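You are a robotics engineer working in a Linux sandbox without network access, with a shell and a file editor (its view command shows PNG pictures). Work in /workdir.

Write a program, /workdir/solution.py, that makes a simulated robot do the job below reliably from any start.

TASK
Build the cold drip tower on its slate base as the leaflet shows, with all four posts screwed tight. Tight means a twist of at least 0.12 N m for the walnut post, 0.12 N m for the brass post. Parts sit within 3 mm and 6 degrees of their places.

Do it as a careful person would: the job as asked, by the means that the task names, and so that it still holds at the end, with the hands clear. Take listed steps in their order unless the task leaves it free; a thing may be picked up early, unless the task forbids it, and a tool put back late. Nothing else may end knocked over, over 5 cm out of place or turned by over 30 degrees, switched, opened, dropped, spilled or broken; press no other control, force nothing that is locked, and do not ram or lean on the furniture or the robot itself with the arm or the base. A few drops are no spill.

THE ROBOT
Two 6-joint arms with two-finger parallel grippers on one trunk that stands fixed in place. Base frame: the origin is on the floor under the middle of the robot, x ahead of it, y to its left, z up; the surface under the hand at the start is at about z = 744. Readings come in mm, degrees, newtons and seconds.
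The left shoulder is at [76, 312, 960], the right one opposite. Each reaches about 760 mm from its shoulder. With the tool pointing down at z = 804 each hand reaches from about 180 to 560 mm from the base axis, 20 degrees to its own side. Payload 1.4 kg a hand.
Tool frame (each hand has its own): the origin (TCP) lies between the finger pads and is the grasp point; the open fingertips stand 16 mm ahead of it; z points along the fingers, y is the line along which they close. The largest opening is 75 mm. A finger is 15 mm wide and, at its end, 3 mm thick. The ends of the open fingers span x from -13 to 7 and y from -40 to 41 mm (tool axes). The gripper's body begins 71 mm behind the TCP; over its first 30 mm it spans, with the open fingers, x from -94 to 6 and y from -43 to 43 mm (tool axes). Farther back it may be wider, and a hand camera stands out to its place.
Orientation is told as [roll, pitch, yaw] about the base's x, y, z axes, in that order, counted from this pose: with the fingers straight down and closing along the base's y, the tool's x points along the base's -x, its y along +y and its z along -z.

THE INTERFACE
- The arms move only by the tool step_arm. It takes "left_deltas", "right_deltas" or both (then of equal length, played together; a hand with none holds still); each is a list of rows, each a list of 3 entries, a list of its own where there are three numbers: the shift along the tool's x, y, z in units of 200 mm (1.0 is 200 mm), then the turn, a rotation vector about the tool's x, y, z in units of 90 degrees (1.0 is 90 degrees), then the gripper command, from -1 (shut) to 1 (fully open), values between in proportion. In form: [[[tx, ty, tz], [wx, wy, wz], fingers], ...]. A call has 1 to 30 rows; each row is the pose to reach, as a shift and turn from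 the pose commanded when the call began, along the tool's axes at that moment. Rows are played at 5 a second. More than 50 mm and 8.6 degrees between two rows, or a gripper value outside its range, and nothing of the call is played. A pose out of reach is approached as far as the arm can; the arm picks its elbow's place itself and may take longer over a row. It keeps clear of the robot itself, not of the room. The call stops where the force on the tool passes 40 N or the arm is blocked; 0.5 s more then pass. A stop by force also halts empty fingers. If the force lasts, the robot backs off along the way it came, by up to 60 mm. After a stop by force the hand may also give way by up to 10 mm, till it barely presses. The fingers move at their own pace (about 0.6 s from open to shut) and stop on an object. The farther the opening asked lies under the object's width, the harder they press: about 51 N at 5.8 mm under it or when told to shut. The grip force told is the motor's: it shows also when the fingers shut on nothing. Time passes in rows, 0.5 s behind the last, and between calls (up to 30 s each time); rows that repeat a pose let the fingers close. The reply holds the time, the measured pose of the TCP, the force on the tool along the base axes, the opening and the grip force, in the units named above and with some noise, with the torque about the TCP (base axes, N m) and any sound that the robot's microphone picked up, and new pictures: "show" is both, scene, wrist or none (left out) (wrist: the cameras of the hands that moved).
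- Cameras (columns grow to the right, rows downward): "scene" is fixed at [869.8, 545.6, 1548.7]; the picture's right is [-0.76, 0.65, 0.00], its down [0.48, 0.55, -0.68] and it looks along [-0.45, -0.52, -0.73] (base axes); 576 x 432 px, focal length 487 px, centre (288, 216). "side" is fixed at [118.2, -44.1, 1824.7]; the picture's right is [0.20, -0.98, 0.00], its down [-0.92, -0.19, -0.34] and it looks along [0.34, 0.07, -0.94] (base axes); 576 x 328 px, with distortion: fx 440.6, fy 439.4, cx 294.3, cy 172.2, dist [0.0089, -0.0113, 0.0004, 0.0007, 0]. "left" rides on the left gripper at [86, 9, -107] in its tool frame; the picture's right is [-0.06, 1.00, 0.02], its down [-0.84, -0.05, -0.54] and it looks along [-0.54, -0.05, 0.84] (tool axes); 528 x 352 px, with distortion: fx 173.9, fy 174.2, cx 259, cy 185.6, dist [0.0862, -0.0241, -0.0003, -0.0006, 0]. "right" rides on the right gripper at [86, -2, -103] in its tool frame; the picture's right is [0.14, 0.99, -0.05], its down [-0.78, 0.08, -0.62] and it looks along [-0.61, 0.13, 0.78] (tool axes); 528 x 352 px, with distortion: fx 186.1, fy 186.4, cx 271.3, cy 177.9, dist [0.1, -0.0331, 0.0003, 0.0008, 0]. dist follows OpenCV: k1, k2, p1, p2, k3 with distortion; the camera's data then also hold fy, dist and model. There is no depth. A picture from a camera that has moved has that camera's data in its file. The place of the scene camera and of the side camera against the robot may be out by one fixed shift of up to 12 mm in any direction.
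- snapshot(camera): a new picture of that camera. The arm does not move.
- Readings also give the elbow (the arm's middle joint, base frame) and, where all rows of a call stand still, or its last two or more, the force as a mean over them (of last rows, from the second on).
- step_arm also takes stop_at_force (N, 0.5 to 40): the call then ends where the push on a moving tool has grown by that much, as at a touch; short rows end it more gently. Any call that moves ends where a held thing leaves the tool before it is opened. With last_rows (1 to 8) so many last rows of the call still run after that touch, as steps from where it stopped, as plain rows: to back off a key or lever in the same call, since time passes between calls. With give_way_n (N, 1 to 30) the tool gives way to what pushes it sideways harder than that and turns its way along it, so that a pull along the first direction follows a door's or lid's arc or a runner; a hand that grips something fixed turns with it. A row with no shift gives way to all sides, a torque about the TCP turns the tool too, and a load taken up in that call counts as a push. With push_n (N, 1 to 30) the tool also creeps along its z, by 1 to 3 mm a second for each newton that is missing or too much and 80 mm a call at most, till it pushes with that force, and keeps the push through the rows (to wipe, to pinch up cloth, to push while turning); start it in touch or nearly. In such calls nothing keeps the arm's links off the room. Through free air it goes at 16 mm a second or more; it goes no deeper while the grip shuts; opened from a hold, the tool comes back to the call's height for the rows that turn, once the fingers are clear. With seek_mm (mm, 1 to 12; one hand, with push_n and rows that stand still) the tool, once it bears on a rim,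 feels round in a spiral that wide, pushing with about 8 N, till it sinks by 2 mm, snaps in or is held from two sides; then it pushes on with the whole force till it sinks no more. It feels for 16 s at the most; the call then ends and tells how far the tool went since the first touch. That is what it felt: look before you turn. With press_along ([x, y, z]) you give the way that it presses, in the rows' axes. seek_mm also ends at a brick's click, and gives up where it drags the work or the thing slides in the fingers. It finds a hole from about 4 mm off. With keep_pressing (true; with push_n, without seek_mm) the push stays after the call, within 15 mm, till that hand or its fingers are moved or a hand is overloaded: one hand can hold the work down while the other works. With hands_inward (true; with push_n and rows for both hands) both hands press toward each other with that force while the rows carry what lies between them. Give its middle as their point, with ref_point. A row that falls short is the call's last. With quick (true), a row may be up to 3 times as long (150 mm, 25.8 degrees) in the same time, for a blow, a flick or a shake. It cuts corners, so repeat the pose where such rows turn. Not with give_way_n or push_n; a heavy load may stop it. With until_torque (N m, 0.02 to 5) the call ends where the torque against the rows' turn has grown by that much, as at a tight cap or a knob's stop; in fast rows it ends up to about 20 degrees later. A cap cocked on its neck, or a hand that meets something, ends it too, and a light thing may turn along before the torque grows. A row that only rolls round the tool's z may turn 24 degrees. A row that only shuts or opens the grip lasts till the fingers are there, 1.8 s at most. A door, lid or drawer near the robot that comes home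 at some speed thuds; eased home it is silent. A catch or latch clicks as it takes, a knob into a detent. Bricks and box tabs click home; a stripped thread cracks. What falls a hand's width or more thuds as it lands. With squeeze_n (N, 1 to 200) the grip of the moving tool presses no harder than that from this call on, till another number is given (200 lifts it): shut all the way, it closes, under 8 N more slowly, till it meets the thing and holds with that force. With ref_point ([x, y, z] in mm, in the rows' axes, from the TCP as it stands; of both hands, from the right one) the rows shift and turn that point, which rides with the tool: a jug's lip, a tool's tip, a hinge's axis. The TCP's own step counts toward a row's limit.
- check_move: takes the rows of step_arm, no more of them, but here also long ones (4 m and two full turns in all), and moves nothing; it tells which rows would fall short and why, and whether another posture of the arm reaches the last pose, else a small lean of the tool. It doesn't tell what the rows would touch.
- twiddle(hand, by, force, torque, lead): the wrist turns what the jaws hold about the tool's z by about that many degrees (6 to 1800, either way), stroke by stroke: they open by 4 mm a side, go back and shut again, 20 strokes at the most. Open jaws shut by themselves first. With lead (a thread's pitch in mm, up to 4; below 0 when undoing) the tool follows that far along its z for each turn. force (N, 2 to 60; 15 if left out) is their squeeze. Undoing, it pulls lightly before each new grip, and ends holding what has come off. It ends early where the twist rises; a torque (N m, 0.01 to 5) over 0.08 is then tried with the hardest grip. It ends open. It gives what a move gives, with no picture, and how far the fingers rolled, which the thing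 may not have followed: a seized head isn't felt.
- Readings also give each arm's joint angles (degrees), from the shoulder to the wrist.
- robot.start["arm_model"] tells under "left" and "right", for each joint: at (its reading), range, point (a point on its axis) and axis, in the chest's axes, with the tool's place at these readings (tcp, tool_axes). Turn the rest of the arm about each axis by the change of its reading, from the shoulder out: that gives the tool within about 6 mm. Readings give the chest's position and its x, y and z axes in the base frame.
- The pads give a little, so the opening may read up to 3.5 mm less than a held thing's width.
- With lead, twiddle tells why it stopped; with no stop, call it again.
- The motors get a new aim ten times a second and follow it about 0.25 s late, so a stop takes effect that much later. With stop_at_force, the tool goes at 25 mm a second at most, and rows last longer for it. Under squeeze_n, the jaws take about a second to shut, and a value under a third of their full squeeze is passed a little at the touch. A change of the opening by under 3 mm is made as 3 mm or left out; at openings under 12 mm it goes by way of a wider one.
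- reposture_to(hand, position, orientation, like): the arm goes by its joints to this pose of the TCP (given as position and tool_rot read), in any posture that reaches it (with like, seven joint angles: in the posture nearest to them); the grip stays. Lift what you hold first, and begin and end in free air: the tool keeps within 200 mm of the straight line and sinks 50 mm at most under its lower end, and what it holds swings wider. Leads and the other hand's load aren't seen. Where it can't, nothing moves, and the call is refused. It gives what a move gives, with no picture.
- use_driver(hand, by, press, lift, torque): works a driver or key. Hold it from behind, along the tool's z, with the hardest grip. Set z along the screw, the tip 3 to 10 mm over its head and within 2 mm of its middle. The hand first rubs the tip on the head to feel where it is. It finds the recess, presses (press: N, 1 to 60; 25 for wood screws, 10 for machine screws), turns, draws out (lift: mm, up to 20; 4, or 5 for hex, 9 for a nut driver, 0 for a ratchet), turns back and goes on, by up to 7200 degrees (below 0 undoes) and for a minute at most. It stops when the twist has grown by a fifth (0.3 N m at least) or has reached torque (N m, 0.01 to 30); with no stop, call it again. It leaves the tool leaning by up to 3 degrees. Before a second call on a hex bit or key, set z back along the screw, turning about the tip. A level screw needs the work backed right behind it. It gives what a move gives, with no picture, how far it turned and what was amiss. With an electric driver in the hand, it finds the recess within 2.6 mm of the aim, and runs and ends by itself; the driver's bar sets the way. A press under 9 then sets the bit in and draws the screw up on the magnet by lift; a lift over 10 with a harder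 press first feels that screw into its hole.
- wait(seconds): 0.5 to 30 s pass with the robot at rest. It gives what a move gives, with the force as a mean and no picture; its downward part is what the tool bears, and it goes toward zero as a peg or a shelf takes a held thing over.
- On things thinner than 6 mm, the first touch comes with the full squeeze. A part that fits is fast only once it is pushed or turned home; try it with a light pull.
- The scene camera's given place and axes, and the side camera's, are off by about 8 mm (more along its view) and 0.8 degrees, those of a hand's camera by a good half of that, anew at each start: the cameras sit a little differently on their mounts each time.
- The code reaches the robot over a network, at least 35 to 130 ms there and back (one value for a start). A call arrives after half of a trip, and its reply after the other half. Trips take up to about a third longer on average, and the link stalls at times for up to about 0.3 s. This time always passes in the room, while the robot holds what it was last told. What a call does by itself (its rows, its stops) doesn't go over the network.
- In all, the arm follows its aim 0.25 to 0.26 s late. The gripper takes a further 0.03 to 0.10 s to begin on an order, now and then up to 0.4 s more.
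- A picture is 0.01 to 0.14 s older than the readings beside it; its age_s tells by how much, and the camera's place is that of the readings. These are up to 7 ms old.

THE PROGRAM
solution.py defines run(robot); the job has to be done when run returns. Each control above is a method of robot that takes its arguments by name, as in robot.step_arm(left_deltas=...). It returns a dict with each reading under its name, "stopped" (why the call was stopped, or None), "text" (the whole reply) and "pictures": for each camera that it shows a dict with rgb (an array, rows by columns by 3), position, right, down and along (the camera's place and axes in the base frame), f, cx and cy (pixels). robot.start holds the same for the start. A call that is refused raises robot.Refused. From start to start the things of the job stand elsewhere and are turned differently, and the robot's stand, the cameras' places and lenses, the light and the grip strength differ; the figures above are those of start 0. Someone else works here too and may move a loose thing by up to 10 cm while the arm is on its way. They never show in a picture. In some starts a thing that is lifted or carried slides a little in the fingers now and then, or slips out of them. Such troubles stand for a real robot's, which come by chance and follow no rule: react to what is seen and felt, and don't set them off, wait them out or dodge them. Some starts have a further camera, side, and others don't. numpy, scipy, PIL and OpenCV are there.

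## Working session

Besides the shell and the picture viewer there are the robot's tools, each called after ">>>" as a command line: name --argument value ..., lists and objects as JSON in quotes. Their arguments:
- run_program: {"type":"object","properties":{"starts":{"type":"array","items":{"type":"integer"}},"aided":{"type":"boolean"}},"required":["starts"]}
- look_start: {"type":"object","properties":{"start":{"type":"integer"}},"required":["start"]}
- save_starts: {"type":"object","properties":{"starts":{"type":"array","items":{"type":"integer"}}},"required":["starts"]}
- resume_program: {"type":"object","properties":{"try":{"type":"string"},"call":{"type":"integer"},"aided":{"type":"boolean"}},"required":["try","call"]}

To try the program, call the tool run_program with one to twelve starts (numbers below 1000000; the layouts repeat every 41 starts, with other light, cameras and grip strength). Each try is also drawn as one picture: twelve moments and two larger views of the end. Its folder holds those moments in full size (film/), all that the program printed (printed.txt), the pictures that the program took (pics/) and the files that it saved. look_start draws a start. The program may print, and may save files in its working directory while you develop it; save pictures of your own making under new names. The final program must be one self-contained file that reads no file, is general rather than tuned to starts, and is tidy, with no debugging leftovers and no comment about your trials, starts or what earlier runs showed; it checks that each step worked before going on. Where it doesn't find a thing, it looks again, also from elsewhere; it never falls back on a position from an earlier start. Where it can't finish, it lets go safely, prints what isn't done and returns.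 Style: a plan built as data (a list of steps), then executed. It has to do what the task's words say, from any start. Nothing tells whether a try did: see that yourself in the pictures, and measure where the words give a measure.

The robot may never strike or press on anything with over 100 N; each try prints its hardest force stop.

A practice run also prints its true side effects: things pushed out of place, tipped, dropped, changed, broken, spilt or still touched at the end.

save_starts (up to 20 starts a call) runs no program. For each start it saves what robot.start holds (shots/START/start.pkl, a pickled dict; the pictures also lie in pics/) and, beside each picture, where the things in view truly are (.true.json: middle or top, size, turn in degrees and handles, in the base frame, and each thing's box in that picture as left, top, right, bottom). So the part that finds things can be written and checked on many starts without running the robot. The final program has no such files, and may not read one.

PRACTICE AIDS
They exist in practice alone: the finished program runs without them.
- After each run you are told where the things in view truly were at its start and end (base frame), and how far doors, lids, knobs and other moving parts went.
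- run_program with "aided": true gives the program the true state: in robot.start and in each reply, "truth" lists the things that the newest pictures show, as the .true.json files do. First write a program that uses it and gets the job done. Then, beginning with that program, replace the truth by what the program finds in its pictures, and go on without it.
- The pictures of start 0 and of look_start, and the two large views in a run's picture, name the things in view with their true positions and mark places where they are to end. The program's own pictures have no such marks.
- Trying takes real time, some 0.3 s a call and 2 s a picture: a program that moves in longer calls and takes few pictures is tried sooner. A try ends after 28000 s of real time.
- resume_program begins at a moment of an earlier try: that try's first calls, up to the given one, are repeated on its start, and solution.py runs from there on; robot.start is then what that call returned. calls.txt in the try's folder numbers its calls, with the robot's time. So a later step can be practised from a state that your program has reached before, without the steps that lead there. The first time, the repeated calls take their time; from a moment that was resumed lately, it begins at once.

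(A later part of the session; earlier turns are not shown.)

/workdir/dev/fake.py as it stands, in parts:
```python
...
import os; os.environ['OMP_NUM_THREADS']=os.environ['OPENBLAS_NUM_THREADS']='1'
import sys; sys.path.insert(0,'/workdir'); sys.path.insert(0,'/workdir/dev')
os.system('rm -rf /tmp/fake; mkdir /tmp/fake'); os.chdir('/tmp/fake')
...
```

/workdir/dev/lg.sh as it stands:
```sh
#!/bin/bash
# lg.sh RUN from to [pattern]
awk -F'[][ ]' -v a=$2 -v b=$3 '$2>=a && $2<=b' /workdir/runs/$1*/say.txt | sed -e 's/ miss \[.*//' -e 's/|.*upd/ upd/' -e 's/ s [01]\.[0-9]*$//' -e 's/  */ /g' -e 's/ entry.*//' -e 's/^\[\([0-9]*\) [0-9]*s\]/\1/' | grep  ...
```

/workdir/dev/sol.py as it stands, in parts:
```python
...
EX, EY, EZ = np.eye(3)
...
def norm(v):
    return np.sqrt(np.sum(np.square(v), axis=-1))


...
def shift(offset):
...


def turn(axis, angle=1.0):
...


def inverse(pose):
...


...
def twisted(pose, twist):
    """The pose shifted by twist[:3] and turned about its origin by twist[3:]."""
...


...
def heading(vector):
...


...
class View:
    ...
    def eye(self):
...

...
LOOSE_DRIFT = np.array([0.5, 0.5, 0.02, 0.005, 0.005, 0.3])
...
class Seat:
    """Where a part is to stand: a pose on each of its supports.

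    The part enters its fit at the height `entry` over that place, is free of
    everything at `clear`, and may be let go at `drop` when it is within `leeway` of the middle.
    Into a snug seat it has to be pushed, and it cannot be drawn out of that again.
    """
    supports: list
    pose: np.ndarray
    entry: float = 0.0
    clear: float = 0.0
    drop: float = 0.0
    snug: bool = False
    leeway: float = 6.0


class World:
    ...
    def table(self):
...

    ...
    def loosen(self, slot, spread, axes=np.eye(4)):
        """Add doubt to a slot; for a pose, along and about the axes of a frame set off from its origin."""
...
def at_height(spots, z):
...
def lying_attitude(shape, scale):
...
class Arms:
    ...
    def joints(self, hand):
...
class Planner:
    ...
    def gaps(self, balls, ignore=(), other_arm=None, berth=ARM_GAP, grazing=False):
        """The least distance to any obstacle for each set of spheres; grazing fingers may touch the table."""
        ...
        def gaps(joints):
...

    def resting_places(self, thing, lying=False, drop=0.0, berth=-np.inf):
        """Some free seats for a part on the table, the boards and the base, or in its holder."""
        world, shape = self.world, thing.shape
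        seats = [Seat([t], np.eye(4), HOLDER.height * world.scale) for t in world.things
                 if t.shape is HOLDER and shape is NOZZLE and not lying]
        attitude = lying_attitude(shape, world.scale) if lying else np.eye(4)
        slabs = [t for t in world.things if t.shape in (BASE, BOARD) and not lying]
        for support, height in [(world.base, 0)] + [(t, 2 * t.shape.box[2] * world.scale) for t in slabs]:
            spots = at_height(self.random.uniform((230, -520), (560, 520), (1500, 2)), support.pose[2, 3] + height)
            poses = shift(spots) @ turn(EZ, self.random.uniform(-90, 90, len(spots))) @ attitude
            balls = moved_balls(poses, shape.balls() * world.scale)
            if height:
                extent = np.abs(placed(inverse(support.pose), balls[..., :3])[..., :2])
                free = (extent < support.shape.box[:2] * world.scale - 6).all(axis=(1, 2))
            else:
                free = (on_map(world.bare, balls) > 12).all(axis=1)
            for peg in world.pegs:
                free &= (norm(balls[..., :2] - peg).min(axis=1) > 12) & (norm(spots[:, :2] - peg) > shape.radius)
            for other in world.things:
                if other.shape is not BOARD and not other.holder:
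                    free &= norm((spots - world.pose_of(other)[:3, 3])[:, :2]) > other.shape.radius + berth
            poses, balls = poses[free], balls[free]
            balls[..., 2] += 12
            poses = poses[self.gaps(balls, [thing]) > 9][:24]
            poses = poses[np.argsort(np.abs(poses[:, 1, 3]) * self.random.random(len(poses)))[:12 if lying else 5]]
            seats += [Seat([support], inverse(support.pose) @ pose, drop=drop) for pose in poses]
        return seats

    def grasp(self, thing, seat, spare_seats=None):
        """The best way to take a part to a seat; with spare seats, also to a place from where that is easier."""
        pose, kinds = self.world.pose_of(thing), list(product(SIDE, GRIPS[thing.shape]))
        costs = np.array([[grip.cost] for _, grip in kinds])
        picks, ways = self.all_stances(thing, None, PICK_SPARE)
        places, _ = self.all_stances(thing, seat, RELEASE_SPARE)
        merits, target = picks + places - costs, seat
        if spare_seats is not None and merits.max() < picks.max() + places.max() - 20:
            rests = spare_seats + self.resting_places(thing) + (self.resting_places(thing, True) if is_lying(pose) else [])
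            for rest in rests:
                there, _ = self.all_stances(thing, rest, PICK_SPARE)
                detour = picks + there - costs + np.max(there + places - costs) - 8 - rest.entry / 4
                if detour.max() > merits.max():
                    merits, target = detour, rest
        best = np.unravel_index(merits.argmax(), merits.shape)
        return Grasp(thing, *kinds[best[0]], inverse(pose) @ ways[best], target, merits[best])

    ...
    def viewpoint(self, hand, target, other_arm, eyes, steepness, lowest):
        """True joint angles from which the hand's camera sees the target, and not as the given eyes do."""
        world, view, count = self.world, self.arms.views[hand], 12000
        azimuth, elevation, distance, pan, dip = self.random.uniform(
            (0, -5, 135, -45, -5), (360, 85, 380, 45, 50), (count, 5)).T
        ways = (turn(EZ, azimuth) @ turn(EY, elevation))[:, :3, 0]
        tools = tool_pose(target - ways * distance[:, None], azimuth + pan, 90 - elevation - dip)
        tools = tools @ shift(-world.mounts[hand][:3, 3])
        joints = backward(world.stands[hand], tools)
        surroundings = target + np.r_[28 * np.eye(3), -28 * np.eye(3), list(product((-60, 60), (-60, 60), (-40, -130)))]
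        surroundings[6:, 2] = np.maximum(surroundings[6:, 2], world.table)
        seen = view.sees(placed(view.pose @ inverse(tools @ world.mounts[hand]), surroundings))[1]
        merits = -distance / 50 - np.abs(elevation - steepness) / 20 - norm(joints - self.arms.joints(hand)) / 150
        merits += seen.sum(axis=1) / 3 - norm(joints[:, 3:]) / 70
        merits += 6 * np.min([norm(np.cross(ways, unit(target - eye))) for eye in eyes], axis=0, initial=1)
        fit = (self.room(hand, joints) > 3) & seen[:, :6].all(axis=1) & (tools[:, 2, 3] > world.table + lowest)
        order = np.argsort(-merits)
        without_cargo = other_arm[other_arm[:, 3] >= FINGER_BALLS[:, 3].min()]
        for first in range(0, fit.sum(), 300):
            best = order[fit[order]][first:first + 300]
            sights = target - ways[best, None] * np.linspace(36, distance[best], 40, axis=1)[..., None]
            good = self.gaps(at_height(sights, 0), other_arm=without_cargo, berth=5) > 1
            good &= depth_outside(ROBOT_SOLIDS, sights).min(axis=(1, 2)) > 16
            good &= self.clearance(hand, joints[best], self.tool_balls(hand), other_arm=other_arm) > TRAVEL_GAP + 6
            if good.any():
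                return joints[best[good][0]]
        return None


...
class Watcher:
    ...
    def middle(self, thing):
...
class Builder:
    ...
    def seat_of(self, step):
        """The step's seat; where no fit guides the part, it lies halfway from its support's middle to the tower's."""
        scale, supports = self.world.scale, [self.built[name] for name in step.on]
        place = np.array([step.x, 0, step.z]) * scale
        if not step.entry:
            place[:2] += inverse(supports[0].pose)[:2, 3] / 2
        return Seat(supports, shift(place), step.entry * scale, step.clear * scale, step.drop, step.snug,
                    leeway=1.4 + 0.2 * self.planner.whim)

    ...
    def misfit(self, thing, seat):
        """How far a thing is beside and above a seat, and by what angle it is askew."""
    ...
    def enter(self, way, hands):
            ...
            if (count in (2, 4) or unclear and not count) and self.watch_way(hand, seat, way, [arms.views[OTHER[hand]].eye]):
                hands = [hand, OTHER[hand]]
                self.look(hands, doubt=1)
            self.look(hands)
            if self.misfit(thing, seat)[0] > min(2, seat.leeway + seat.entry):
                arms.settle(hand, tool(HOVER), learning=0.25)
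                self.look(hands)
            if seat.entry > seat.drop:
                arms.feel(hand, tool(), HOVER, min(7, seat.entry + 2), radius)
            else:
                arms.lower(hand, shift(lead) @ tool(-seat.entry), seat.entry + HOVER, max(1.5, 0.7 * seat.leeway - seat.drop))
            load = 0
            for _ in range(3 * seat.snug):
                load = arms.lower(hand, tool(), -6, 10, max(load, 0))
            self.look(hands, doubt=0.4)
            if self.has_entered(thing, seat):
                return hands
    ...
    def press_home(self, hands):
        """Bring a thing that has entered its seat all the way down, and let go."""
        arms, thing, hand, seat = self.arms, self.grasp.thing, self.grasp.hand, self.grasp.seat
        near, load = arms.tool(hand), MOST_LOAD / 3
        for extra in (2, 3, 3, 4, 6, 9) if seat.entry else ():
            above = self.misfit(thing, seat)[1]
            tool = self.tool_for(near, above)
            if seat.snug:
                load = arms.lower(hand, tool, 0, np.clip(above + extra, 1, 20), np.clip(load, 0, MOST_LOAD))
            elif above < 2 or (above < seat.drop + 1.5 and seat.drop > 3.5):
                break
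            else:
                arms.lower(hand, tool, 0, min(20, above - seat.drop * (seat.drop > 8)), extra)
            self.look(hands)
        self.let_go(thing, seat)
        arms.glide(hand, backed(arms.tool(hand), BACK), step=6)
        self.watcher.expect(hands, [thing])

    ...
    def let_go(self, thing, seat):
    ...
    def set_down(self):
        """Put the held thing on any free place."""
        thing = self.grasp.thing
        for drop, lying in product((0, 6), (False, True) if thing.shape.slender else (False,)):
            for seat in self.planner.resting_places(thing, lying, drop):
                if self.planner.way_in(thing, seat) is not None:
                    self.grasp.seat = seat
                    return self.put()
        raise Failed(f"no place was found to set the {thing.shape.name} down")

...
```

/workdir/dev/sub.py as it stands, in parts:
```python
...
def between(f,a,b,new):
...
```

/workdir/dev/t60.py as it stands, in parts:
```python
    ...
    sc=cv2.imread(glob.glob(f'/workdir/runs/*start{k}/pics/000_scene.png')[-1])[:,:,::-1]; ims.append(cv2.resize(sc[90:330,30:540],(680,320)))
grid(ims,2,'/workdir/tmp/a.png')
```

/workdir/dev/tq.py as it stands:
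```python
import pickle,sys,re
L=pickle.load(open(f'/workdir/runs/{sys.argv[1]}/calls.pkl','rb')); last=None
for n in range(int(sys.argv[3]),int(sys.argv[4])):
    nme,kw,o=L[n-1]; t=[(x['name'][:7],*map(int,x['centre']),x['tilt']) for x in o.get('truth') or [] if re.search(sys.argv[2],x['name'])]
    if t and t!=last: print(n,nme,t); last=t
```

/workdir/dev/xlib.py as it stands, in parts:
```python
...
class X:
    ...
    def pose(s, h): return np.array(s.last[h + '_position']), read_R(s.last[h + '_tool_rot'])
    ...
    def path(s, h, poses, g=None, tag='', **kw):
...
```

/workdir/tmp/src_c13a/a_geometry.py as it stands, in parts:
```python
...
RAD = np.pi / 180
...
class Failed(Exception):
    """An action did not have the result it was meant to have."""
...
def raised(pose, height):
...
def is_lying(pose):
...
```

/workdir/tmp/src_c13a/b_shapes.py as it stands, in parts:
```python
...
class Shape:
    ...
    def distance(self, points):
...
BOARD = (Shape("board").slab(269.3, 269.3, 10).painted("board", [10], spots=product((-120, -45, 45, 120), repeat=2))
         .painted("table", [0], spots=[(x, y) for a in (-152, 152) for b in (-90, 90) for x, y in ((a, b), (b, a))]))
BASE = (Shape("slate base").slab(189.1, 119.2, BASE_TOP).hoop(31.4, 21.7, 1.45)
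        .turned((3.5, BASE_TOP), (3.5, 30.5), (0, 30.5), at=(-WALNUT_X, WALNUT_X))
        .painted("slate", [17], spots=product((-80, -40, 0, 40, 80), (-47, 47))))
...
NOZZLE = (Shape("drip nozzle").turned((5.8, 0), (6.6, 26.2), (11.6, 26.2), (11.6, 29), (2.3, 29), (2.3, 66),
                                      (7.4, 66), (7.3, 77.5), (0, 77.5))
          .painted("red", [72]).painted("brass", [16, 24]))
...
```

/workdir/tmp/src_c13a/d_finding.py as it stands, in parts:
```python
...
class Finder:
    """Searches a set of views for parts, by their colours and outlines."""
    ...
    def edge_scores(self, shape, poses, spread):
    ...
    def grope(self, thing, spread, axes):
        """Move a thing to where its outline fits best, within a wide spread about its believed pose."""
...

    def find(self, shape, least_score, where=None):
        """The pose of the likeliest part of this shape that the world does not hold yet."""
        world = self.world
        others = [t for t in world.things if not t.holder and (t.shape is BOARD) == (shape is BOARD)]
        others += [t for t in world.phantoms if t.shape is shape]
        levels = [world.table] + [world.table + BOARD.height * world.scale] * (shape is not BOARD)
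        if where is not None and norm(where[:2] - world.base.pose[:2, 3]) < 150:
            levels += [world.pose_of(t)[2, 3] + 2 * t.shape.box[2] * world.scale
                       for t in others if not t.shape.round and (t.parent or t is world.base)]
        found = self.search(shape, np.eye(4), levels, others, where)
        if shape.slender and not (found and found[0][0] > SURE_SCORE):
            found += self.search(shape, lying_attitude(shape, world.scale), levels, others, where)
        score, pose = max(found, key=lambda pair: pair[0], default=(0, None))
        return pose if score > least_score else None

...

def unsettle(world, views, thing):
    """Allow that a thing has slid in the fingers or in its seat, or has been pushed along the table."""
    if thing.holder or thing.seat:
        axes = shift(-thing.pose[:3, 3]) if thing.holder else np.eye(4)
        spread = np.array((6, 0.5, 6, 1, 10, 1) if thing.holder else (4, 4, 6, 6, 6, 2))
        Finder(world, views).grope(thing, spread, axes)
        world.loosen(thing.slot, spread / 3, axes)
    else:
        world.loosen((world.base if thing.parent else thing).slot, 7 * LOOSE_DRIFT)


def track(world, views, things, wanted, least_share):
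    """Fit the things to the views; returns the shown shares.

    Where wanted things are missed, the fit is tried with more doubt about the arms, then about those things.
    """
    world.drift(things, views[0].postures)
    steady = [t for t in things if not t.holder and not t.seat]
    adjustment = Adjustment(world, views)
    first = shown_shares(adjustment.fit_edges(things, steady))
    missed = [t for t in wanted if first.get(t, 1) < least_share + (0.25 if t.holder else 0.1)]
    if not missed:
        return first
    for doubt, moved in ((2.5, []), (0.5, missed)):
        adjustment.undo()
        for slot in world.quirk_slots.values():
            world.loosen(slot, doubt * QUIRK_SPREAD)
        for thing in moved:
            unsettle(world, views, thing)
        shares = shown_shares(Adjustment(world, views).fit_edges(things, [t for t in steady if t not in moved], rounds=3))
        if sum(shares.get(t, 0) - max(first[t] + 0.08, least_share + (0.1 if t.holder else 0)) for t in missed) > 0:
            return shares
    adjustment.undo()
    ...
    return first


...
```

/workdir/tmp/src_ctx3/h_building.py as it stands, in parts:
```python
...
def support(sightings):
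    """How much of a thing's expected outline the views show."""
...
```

```bash
cd /workdir && grep -n "def lying_attitude" -A8 src/*.py; grep -n "def at_height" -A6 src/*.py; grep -n "slender" src/*.py; grep -n "def twisted" -A12 src/a_geometry.py; grep -n "def twist_transfer" -A8 src/a_geometry.py; grep -n "def attitude_of" -A3 src/*.py;  grep -n "def aligned" -A6 src/*.py; grep -n "grope" src/*.py
```

```text
src/d_finding.py:287:def lying_attitude(shape, scale):
src/d_finding.py-288-    return shift(EZ * 0.95 * shape.radius * scale) @ turn(EY, 90) @ shift(-EZ * shape.height * scale / 2)
src/d_finding.py-289-
src/d_finding.py-290-
src/d_finding.py-291-def find_base(finder, rough_height):
src/d_finding.py-292-    """Locate the base, and with it the table's height and the size of the parts."""
src/d_finding.py-293-    world, found = finder.world, []
src/d_finding.py-294-    for world.scale in (0.94, 1.0, 1.06):
src/d_finding.py-295-        found += [(score, world.scale, pose)
src/d_finding.py:11:def at_height(spots, z):
src/d_finding.py-12-    return np.concatenate([spots, np.full(spots.shape[:-1] + (1,), z)], axis=-1)
src/d_finding.py-13-
src/d_finding.py-14-
src/d_finding.py-15-def on_map(raster, points):
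src/d_finding.py-16-    index = np.clip(np.rint((points[..., :2] - AREA_LOW) / CELL), 0, np.array(raster.shape) - 1).astype(int)
src/d_finding.py-17-    return raster[index[..., 0], index[..., 1]]
src/b_shapes.py:156:    def slender(self):
src/d_finding.py:267:        if shape.slender and not (found and found[0][0] > SURE_SCORE):
src/f_planning.py:70:        outward = np.maximum(-tools[..., :1, 2:3], 0) * (not shape.slender)
src/i_building.py:388:        for drop, lying in product((0, 6), (False, True) if thing.shape.slender else (False,)):
84:def twisted(pose, twist):
85-    """The pose shifted by twist[:3] and turned about its origin by twist[3:]."""
86-    result = turn(twist[..., 3:]) @ pose
87-    result[..., :3, 3] = pose[..., :3, 3] + twist[..., :3]
88-    return result
89-
90-
91-def twist_between(start, end):
92-    angle = Rotation.from_matrix(end[:3, :3] @ start[:3, :3].T).as_rotvec() / RAD
93-    return np.r_[end[:3, 3] - start[:3, 3], angle]
94-
95-
96-def twist_transfer(source, target):
96:def twist_transfer(source, target):
97-    """Matrix that restates a twist about one point as a twist about another."""
98-    matrix = np.eye(6)
99-    matrix[:3, 3:] = np.cross(np.eye(3), target - source).T * RAD
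100-    return matrix
101-
102-
103-def lean(pose):
104-    return np.arccos(np.clip(pose[..., 2, 2], -1, 1)) / RAD
src/a_geometry.py:63:def attitude_of(pose):
src/a_geometry.py-64-    return shift(-pose[..., :3, 3]) @ pose
src/a_geometry.py-65-
src/a_geometry.py-66-
src/a_geometry.py:115:def aligned(pose, direction):
src/a_geometry.py-116-    """The pose turned by the least angle that points its z along the direction."""
src/a_geometry.py-117-    axis = np.cross(pose[:3, 2], direction)
src/a_geometry.py-118-    angle = np.arctan2(norm(axis), pose[:3, 2] @ direction) / RAD
src/a_geometry.py-119-    return twisted(pose, np.r_[0, 0, 0, unit(axis) * angle])
src/a_geometry.py-120-
src/a_geometry.py-121-
src/d_finding.py:248:    def grope(self, thing, spread, axes):
src/d_finding.py:379:        Finder(world, views).grope(thing, spread, axes)
```

```bash
cd /workdir && python3 - <<'E'
import sys; sys.path.insert(0,'/workdir/dev'); from sub import *
between('d','    def grope(','    def find(self, shape, least_score','''    def grope(self, thing, spread, axes):
        """Move a thing to where its outline fits best, within a wide spread about its believed pose."""
        carrier = self.world.carrier(thing, self.views[0].postures)
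        frame, best = shift(thing.pose[:3, 3]) @ axes, np.zeros(6)
        start = inverse(frame) @ thing.pose
        for size, blurred in ((1, 1), (0.5, 1), (0.25, 1), (0.12, 0), (0.06, 0)):
            draws = best + size * np.r_[np.zeros((1, 6)), self.random.normal(size=(int(200 + 1500 * size), 6))]
            tried = frame @ twisted(np.eye(4), draws * spread) @ start
            index = np.argmax(self.edge_scores(thing.shape, carrier @ tried, blurred) - GROPING_COST * norm(draws) ** 2)
            best, thing.pose = draws[index], tried[index]

''')
between('d','def unsettle(','def track(','''def unsettle(world, views, thing):
    """Allow that a thing has slid in the fingers or in its seat, or has been pushed along the table."""
    if not (thing.holder or thing.seat):
        return world.loosen((world.base if thing.parent else thing).slot, 7 * LOOSE_DRIFT)
    spread, axes = SEAT_SLIDE, np.eye(4)
    if thing.holder:
        tilt = heading(-world.carrier(thing, views[0].postures)[2, [2, 0]])
        spread, axes = HELD_SLIDE, shift(-thing.pose[:3, 3]) @ turn(EY, tilt)
    Finder(world, views).grope(thing, spread, axes)
    world.loosen(thing.slot, spread / 3, axes)


''')
E
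sed -n 1,10p src/d_finding.py; cat /tmp/ep.log | wc -l
```

```text
# ----------------------------------------------------------------- finding

CELL = 4.0
AREA_LOW, AREA_HIGH = np.array([120.0, -680.0]), np.array([760.0, 680.0])
AREA = np.stack(np.meshgrid(*map(np.arange, AREA_LOW, AREA_HIGH, (CELL, CELL)), indexing="ij"), axis=-1)
DIRECTIONS = 12
LEAST_SCORE, SURE_SCORE = 0.2, 0.38
FOUND_SPREAD = (2, 2, 2, 3, 3, 2)


7
```

```bash
cd /workdir && python3 - <<'E'
import sys; sys.path.insert(0,'/workdir/dev'); from sub import *
sub('d','FOUND_SPREAD = (2, 2, 2, 3, 3, 2)\n','''FOUND_SPREAD = (2, 2, 2, 3, 3, 2)
HELD_SLIDE, SEAT_SLIDE = np.array([2, 0.5, 6, 1, 10, 1]), np.array([4, 4, 6, 6, 6, 2])
GROPING_COST = 0.008
''')
# feeling depth
sub('c','''    everything at `clear`, and may be let go at `drop` when it is within `leeway` of the middle.
''','''    everything at `clear`, and may be let go at `drop` when it is within `leeway` of the middle.
    It is felt into the fit by as much as `probe`.
''')
sub('c','''    snug: bool = False
    leeway: float = 6.0
''','''    snug: bool = False
    leeway: float = 6.0
    probe: float = 7.0
''')
sub('i','leeway=1.4 + 0.2 * self.planner.whim)','leeway=1.4 + 0.2 * self.planner.whim, probe=12 if step.screwed else 7)')
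sub('i','min(7, seat.entry + 2), radius)','seat.probe, radius)')
sub('i','''        self.let_go(thing, seat)
        arms.glide''','''        if seat.entry and self.misfit(thing, seat)[1] > max(seat.entry - 4.5, seat.drop + 2.5, 4):
            raise Failed(f"the {thing.shape.name} jams above its place")
        self.let_go(thing, seat)
        arms.glide''')
# resting attitudes
sub('f','''    def resting_places(self, thing, lying=False, drop=0.0, berth=-np.inf):
        """Some free seats for a part on the table, the boards and the base, or in its holder."""
        world, shape = self.world, thing.shape
''','''    def resting_places(self, thing, leaning=0.0, drop=0.0, berth=-np.inf):
        """Some free seats for a part on the table and, if it is upright, on the boards, the base and in its holder."""
        world, shape = self.world, thing.shape
''')
sub('f','''shape is NOZZLE and not lying]
        attitude = lying_attitude(shape, world.scale) if lying else np.eye(4)
        slabs = [t for t in world.things if t.shape in (BASE, BOARD) and not lying]''','''shape is NOZZLE and not leaning]
        attitude = (lying_attitude(shape, world.scale) if leaning == 90
                    else raised(turn(EY, leaning), shape.radius * world.scale * np.sin(abs(leaning) * RAD)))
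        slabs = [t for t in world.things if t.shape in (BASE, BOARD) and not leaning]''')
sub('f','''[:12 if lying else 5]]
            seats += [Seat([support], inverse(support.pose) @ pose, drop=drop) for pose in poses]''','''[:12 if leaning else 5]]
            seats += [Seat([support], inverse(support.pose) @ pose, drop=drop, leeway=6 + self.whim) for pose in poses]''')
sub('f','(self.resting_places(thing, True) if is_lying(pose) else [])','(self.resting_places(thing, 90) if is_lying(pose) else [])')
sub('i','''        """Put the held thing on any free place."""
        thing = self.grasp.thing
        for drop, lying in product((0, 6), (False, True) if thing.shape.slender else (False,)):
            for seat in self.planner.resting_places(thing, lying, drop):
''','''        """Put the held thing on any free place: upright, or else lying or leaning so little that it rocks back."""
        thing = self.grasp.thing
        rocking = heading(np.array([thing.shape.height / 2, thing.shape.radius])) / 2
        for leaning, drop in product((0, 90) if thing.shape.slender else (0, rocking, -rocking), (0, 6)):
            for seat in self.planner.resting_places(thing, leaning, drop):
''')
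sub('f','''        for first in range(0, fit.sum(), 300):
            best = order[fit[order]][first:first + 300]
            sights = target - ways[best, None] * np.linspace(36, distance[best], 40, axis=1)[..., None]
            good = self.gaps(at_height(sights, 0), other_arm=without_cargo, berth=5) > 1
''','''        for first, margin in [(0, 12)] + list(product(range(0, fit.sum(), 300), [0])):
            best = order[fit[order]][first:first + 300]
            sights = target - ways[best, None] * np.linspace(36, distance[best], 40, axis=1)[..., None]
            good = self.gaps(at_height(sights, 0), other_arm=without_cargo, berth=5) > 1
            good &= self.gaps(at_height(sights[:, 16:], margin)) > 1
''')
E
grep -n "def heading" -A3 src/a_geometry.py; sed -n 150,160p src/b_shapes.py; sleep 560; cat /tmp/ep.log | wc -l
```

```text
111:def heading(vector):
112-    return np.arctan2(vector[..., 1], vector[..., 0]) / RAD
113-
114-
        if spots is None:
            spots = turn(EZ, np.arange(0, 360, 60 if radius else 360))[:, :2, 0] * radius
        self.paint.append((colour, np.array([(*spot, z) for spot in spots for z in heights], float)))
        return self

    @property
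    def slender(self):
        return self.height > 2.2 * self.radius

    def distance(self, points):
        x, inner, outer, low, high = self.sleeves.T
16
```

```bash
cd /workdir && python3 - <<'E'
import sys; sys.path.insert(0,'/workdir/dev'); from sub import *
sub('f','''        for first, margin in [(0, 12)] + list(product(range(0, fit.sum(), 300), [0])):
''','''        for first in range(0, fit.sum(), 300):
''')
sub('f','''            good &= self.gaps(at_height(sights[:, 16:], margin)) > 1
''','')
sub('f','''                return joints[best[good][0]]
''','''                openness = np.minimum(self.gaps(at_height(sights[good, 16:], 0)), 15)
                return joints[best[good][np.argmax(merits[best[good]] + openness / 8)]]
''')
E
bash dev/lg.sh 027_start306 380 392 | head; bash dev/lg.sh 027_start306 1590 1610 "obs|FAIL|plan"; bash dev/lg.sh 027_start306 1880 2181 "obs|FAIL|plan|MISFIT|SEEK|feel" | cut -c1-120; python3 dev/tq.py 027_start306 "slate|short" 1600 2181
```

```text
381 travel r 2 [636. -35. 851.] [-1.1 -2.7 7.6 -1.9 2.7 2.7]
383 obs lr walnut_post=0.88 slate_base=0.79 upd [0.4 0.1 0.9 0.5 0.3 0. ]
383 MISFIT walnut_post free [0.3 0. 0.7] askew 0.4
383 DONE first walnut post 315 s
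383 STEP second walnut post
383 plan walnut_post [539. 320. 754.] lean 0 left tilt 30 grip 0 merit -7.9 
385 FAILED the right arm was stopped: stopped in row 27 (right hand): the arm was blocked; the commanded pose is now the measured one in carry_out>bring>choose>inspect>in
385 plan walnut_post [539. 320. 754.] lean 0 left tilt 18 grip 0 merit -6.0 
389 travel r 1 [ 257. -461. 999.] [-2.6 -1.4 -1.3 0.3 0.1 0.1]
1596 obs l seat_ring=0.81 upd [-0.8 -0.2 -0.9 -0.3 1.2 0.2]
1599 obs r short_deck=0.78 upd [0.6 0. 0.1 0. 0.1 0. ]
1603 obs lr seat_ring=0.30 short_deck=0.86 upd [ 0. 0. 0. 0. 0. -0.]
1603 FAILED the seat ring is not seen where it should be in carry_out>bring>put>look>expect
1608 obs r short_deck=0.84 upd [ 0.1 0.1 0. -0. 0. 0. ]
1883 obs r brass_finial=0.93 upd [-1. 0. -0.2 -0.2 0. -0. ]
1892 obs r brass_finial=0.95 upd [-1. 0.2 0.2 0. -0.4 -0.1]
1895 obs l brass_post=0.08 upd [-0. 0. -0. -0. -0. 0.]
1895 FAILED the brass post is not seen where it should be in carry_out>bring>put>arrive>expect
1919 SEEK ['slate base'] [456.02 23.87 743.53] -> []
1922 obs l brass_post=0.38 upd [ 0. 0. -0. 0. -0. -0.]
1926 obs rl brass_finial=0.80 brass_post=0.72 upd [-1.3 0.3 1.3 -0.1 -2.6 0.1]
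1930 obs rl brass_finial=0.76 brass_post=0.76 upd [-0.8 0. 1. -0.1 -1.3 0.1]
1934 obs rl brass_finial=0.77 brass_post=0.73 upd [ 1.7 -0.2 -2.8 -0.6 -0.4 -0.1]
1934 MISFIT brass_finial held [-1.3 -5.7 13.2] askew 1.2
1938 obs rl brass_finial=0.92 brass_post=0.74 upd [ 0.1 0. -0.2 0.2 -1.1 -0.2]
1942 feel r 7 1.0 [-0.2 -2.3 10.2 0.4 -1.1 -0.3] 18.2
1944 obs rl brass_finial=0.92 brass_post=0.76 upd [-0.3 -0.1 -0.2 0. -0. -0. ]
1944 MISFIT brass_finial held [-0.1 -0.5 16.6] askew 1.2
1948 obs rl brass_finial=0.89 brass_post=0.74 upd [-0.5 -0. 0.5 -0. -0.8 -0. ]
1948 MISFIT brass_finial held [-5. -3.9 17.3] askew 0.5
1952 obs rl brass_finial=0.85 brass_post=0.69 upd [-0.4 0. 0.3 -0.1 -0.7 0.1]
1956 feel r 7 1.8 [-2.7 0.5 13.9 1.2 -1. 0.1] 18.2
1958 obs rl brass_finial=0.91 brass_post=0.74 upd [-0.6 0. -0.6 -0. -0.5 0. ]
1958 MISFIT brass_finial held [-2.1 0.5 19.8] askew 2.0
1964 obs rl brass_finial=0.54 brass_post=0.75 upd [-0.1 -0.2 -0.4 -0.3 0.2 0.4]
1966 obs rl brass_finial=0.63 brass_post=0.73 upd [-0.3 -0.1 -0.1 -0.1 -2.1 0.1]
1966 MISFIT brass_finial held [-7. -4.5 27.4] askew 2.6
1970 obs rl brass_finial=0.54 brass_post=0.72 upd [-0. -0.1 -0.1 -0.2 -0.7 0.2]
1974 feel r 7 1.4 [-4. -1.7 8.3 1.1 -1.1 0.1] 18.2
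1976 obs rl brass_finial=0.30 brass_post=0.70 upd [-0.1 0. 0.2 0. 0. -0. ]
1976 FAILED the brass finial is not seen where it should be in carry_out>bring>put>enter>look>expect
1981 obs l slate_base=0.85 upd [-2. -0.3 -0.1 0. -0. -0.4]
1985 obs rl brass_finial=0.70 slate_base=0.76 upd [-0.8 -0.3 0.5 0.6 -1.8 -0.4]
1989 obs rl brass_finial=0.76 slate_base=0.77 upd [-0.6 0. 0.4 0.2 -1.4 -0.1]
1993 obs rl brass_finial=0.79 slate_base=0.78 upd [-0.3 0. 0.2 0.3 -1.1 -0.1]
1993 MISFIT brass_finial held [1.2 3.9 8. ] askew 1.2
1997 obs rl brass_finial=0.82 slate_base=0.76 upd [-0.3 0. 0.1 0.3 -1. -0.1]
2001 obs rl brass_finial=0.87 slate_base=0.75 upd [ 0. -0. -0.1 0.2 -0.2 -0.1]
2001 MISFIT brass_finial held [5.4 6.9 1.2] askew 1.5
2005 obs rl brass_finial=0.83 slate_base=0.78 upd [-0. 0.1 0.2 0.2 -0.3 -0.1]
2005 MISFIT brass_finial held [0.4 1.4 5.6] askew 0.1
2009 obs rl brass_finial=0.90 slate_base=0.79 upd [-0.3 0.1 -0.4 0.1 -0.6 -0. ]
2009 MISFIT brass_finial held [ 1.2 -0.1 1.2] askew 1.5
2015 obs rl brass_finial=0.92 upd [ 1. 0.2 0.2 -0.1 -1. 0. ]
2015 plan brass_finial [375. -47. 744.] lean 1 right tilt 54 grip 0 merit -19.6 
2015 plan brass_finial [467. 303. 754.] lean 0 left tilt 6 grip 0 merit -16.7 RELAY
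2020 obs r brass_finial=0.96 upd [-2.2 0.3 0.2 0.5 0.5 -0. ]
2020 plan brass_finial [372. -47. 744.] lean 1 right tilt 54 grip 0 merit -21.9 
2025 obs r brass_finial=0.86 upd [ 0.3 -0.1 -0.1 0. -0.1 -0. ]
2030 obs r brass_finial=0.83 upd [ 0.3 0.1 -0.4 0.1 0.1 0. ]
2041 obs r brass_finial=0.88 upd [ 0.2 -0.1 1.2 0.1 1.1 -0.1]
2044 obs l brass_post=0.24 upd [-0. -0.1 0. 0. 0. 0. ]
2044 FAILED the brass post is not seen where it should be in carry_out>bring>put>arrive>expect
2066 SEEK ['slate base'] [459.79 29.09 743.1 ] -> []
2069 obs l brass_post=0.16 upd [ 0. -0. 0. -0. 0. 0.]
2069 FAILED the brass post is not seen where it should be in carry_out>bring>put>arrive>expect
2087 SEEK ['slate base'] [459.25 28.57 743.04] -> []
2090 obs l brass_post=-1.00 upd [-0. -0. -0.2 -0. -0. 0. ]
2094 obs rl brass_finial=0.81 brass_post=0.77 upd [-0.7 0.3 0.8 -0.1 -1.6 0.1]
2098 obs rl brass_finial=0.91 brass_post=0.78 upd [ 0.1 0.1 -0.1 -0.1 0.6 0.1]
2102 obs rl brass_finial=0.77 brass_post=0.72 upd [ 0. 0. -0. 0. -0.3 -0. ]
2102 MISFIT brass_finial held [ 1.1 1. 19.5] askew 0.1
2104 feel r 7 1.0 [-0. 0.8 -0.5 -0.2 0.4 -0.1] 17.8
2106 obs rl brass_finial=0.59 brass_post=0.83 upd [ 0.5 0. -0.5 0. -0.1 -0. ]
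2106 MISFIT brass_finial held [0.2 0.4 4.1] askew 0.3
2110 obs rl brass_finial=0.68 brass_post=0.83 upd [ 0. -0. -0.1 -0. -0.1 0. ]
2110 MISFIT brass_finial held [0.2 0.1 2.8] askew 0.3
2114 obs rl brass_finial=0.75 brass_post=0.83 upd [-0. -0. -0. 0.1 -0.1 -0.1]
2114 MISFIT brass_finial held [-0.4 -0.2 0.8] askew 0.1
2120 obs rl brass_finial=0.78 upd [-0.4 0.1 -0. -0.3 -0.1 0. ]
2120 MISFIT brass_finial free [-0.3 0.3 0.3] askew 0.4
2120 plan brass_finial [468. 303. 754.] lean 0 left tilt 36 grip 0 merit -10.3 
2127 obs l brass_finial=0.99 upd [ 0.8 1.1 -0.2 0. -0.1 0. ]
2127 plan brass_finial [468. 304. 754.] lean 0 left tilt 36 grip 0 merit -10.3 
2132 obs l brass_finial=0.91 upd [ 0.2 0.1 0. 0. -0. -0.1]
2137 obs l brass_finial=0.99 upd [ 0.4 -0. -0.1 0. -0. -0.1]
2146 obs l brass_finial=0.95 upd [-0.4 -0.1 1.2 0. -0.6 -0. ]
2149 obs r brass_post=0.88 upd [-0. 0. 0.1 0. 0.1 -0. ]
2153 obs lr brass_finial=0.84 brass_post=0.84 upd [ 1.5 0.2 -2.5 0.2 0.5 -0.2]
2157 obs lr brass_finial=0.84 brass_post=0.85 upd [-0.1 -0. 0.2 0.3 -1. -0.2]
2161 obs lr brass_finial=0.81 brass_post=0.83 upd [-0.2 0. -0.4 -0.2 0.3 0.2]
2161 MISFIT brass_finial held [-0.7 0.9 16.3] askew 0.7
2163 feel l 7 1.0 [ 0.4 0.7 -1.5 -0. 0.2 0.1] 18.2
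2165 obs lr brass_finial=0.78 brass_post=0.88 upd [ 0. -0.1 -0.1 -0.1 0.4 0.1]
2165 MISFIT brass_finial held [-0.1 -0.1 2.7] askew 0.5
2169 obs lr brass_finial=0.80 brass_post=0.88 upd [-0.1 0.1 0. 0. -0.7 -0. ]
2169 MISFIT brass_finial held [0. 0.1 0.2] askew 0.9
2175 obs lr brass_finial=0.86 upd [-0.3 0.1 0. -0.3 -0.5 -0. ]
2175 MISFIT brass_finial free [-0.2 0.2 0.2] askew 0.5
1600 check_move [('slate t', 472, 29, 755, 0), ('short d', 473, 29, 978, 0)]
1618 step_arm [('slate t', 472, 29, 755, 0), ('short d', 472, 29, 978, 0)]
1626 step_arm [('slate t', 472, 29, 755, 0), ('short d', 473, 29, 979, 1)]
1630 step_arm [('slate t', 472, 29, 755, 0), ('short d', 473, 29, 978, 0)]
1675 step_arm [('slate t', 472, 29, 755, 0), ('short d', 472, 28, 978, 0)]
1687 step_arm [('slate t', 472, 29, 755, 0), ('short d', 471, 28, 978, 0)]
1691 step_arm [('slate t', 472, 29, 755, 0), ('short d', 472, 28, 978, 0)]
1807 step_arm [('slate t', 472, 29, 755, 0), ('short d', 472, 29, 978, 0)]
1928 step_arm [('slate t', 472, 29, 755, 0), ('short d', 472, 28, 978, 0)]
1954 step_arm [('slate t', 472, 29, 755, 0), ('short d', 472, 30, 979, 1)]
1956 step_arm [('slate t', 472, 29, 755, 0), ('short d', 472, 28, 978, 0)]
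1968 step_arm [('slate t', 472, 29, 755, 0), ('short d', 472, 29, 979, 1)]
1972 step_arm [('slate t', 472, 29, 755, 0), ('short d', 473, 31, 979, 3)]
1974 step_arm [('slate t', 472, 29, 755, 0), ('short d', 472, 30, 979, 4)]
1975 snapshot [('slate t', 472, 29, 755, 0), ('short d', 472, 29, 979, 4)]
1978 step_arm [('slate t', 472, 29, 755, 0), ('short d', 472, 30, 979, 4)]
1983 step_arm [('slate t', 472, 29, 755, 0), ('short d', 472, 29, 978, 0)]
2112 step_arm [('slate t', 472, 29, 755, 0), ('short d', 471, 29, 978, 0)]
2116 step_arm [('slate t', 472, 29, 755, 0), ('short d', 472, 29, 978, 0)]
```

```bash
cd /workdir && cat > dev/ov.py <<'E'
"""ov.py RUN scale names..."""
import cv2,numpy as np,sys
d=f'/workdir/runs/{sys.argv[1]}/'; f=float(sys.argv[2])
ims=[cv2.resize(cv2.imread(d+f'o{n.zfill(5)}.jpg'),None,fx=f,fy=f,interpolation=cv2.INTER_AREA) for n in sys.argv[3:]]
for im,n in zip(ims,sys.argv[3:]): cv2.putText(im,n,(4,16),0,.6,(0,255,255),2)
ims+=[ims[0]*0]*(len(ims)%2)
cv2.imwrite('/workdir/tmp/a.png',np.vstack([np.hstack(ims[i:i+2]) for i in range(0,len(ims),2)]))
E
python3 dev/ov.py 027_start306 .4 383r 383l 1895l 1938l 1958r 1976l; bash dev/lg.sh 027_start306 1870 1945 "plan|settle|travel"; ls runs/027_start306/film
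```

```text
1872 travel r 1 [350. 228. 845.] [-1.5 -5.6 -4.8 -1.1 0.9 0.2]
1873 plan brass_finial [369. 197. 754.] lean 0 right tilt 54 grip 0 merit -19.9 
1877 travel r 1 [342. 152. 806.] [ 0. 0.6 -2.7 -0.1 -0. -0.1]
1882 settle r [-0.2 -1.3 -2.9 -0.1 0.2 0.1]
1887 settle r [ 0.7 0.5 -0.2 0.1 -0. 0.1]
1894 travel l 1 [ 420. 118. 1090.] [ 1.7 -0.6 -1.4 -0.1 0.1 0. ]
1901 travel l 1 [ 261. 460. 1000.] [ 1.1 -0. 0.1 -0.1 0. 0.1]
1905 travel r 2 [ 256. -458. 1000.] [-3.9 2. -0.1 0.8 1.5 0.3]
1907 travel l 2 [302. -30. 917.] [ 1.8 1.6 2.9 -0.4 0.2 0.1]
1910 travel l 2 [470. 216. 944.] [ 2. 0.8 -1.3 0.3 0.1 0.3]
1913 travel l 1 [419. 168. 922.] [2.5 1.7 1.2 0.1 0.1 0. ]
1916 travel l 1 [332. 223. 917.] [ 0.7 -0.8 2. -0.3 -0.1 -0.1]
1919 travel l 1 [ 262. 458. 1002.] [ 2.3 -1.9 2.1 -0.2 0.1 -0.2]
1921 travel l 1 [ 321. 1. 1020.] [ 2.5 -1.8 2.5 -0.1 0.2 0. ]
1924 travel r 1 [ 502. -8. 1038.] [ 0.4 -0. -2.1 -0.5 -0.5 -0.4]
1928 settle r [ 0.4 0.3 -11.2 -0.6 1.1 0.2]
1932 settle r [-0.7 -1.2 -4.1 -0.4 0.7 -0.2]
1936 settle r [-0.4 -1.7 9. 0.2 -1.4 -0.5]
00_0s.png
01_52s.png
02_170s.png
03_278s.png
04_431s.png
05_828s.png
06_1021s.png
07_1396s.png
08_1729s.png
09_2130s.png
10_2908s.png
11_3108s.png
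```

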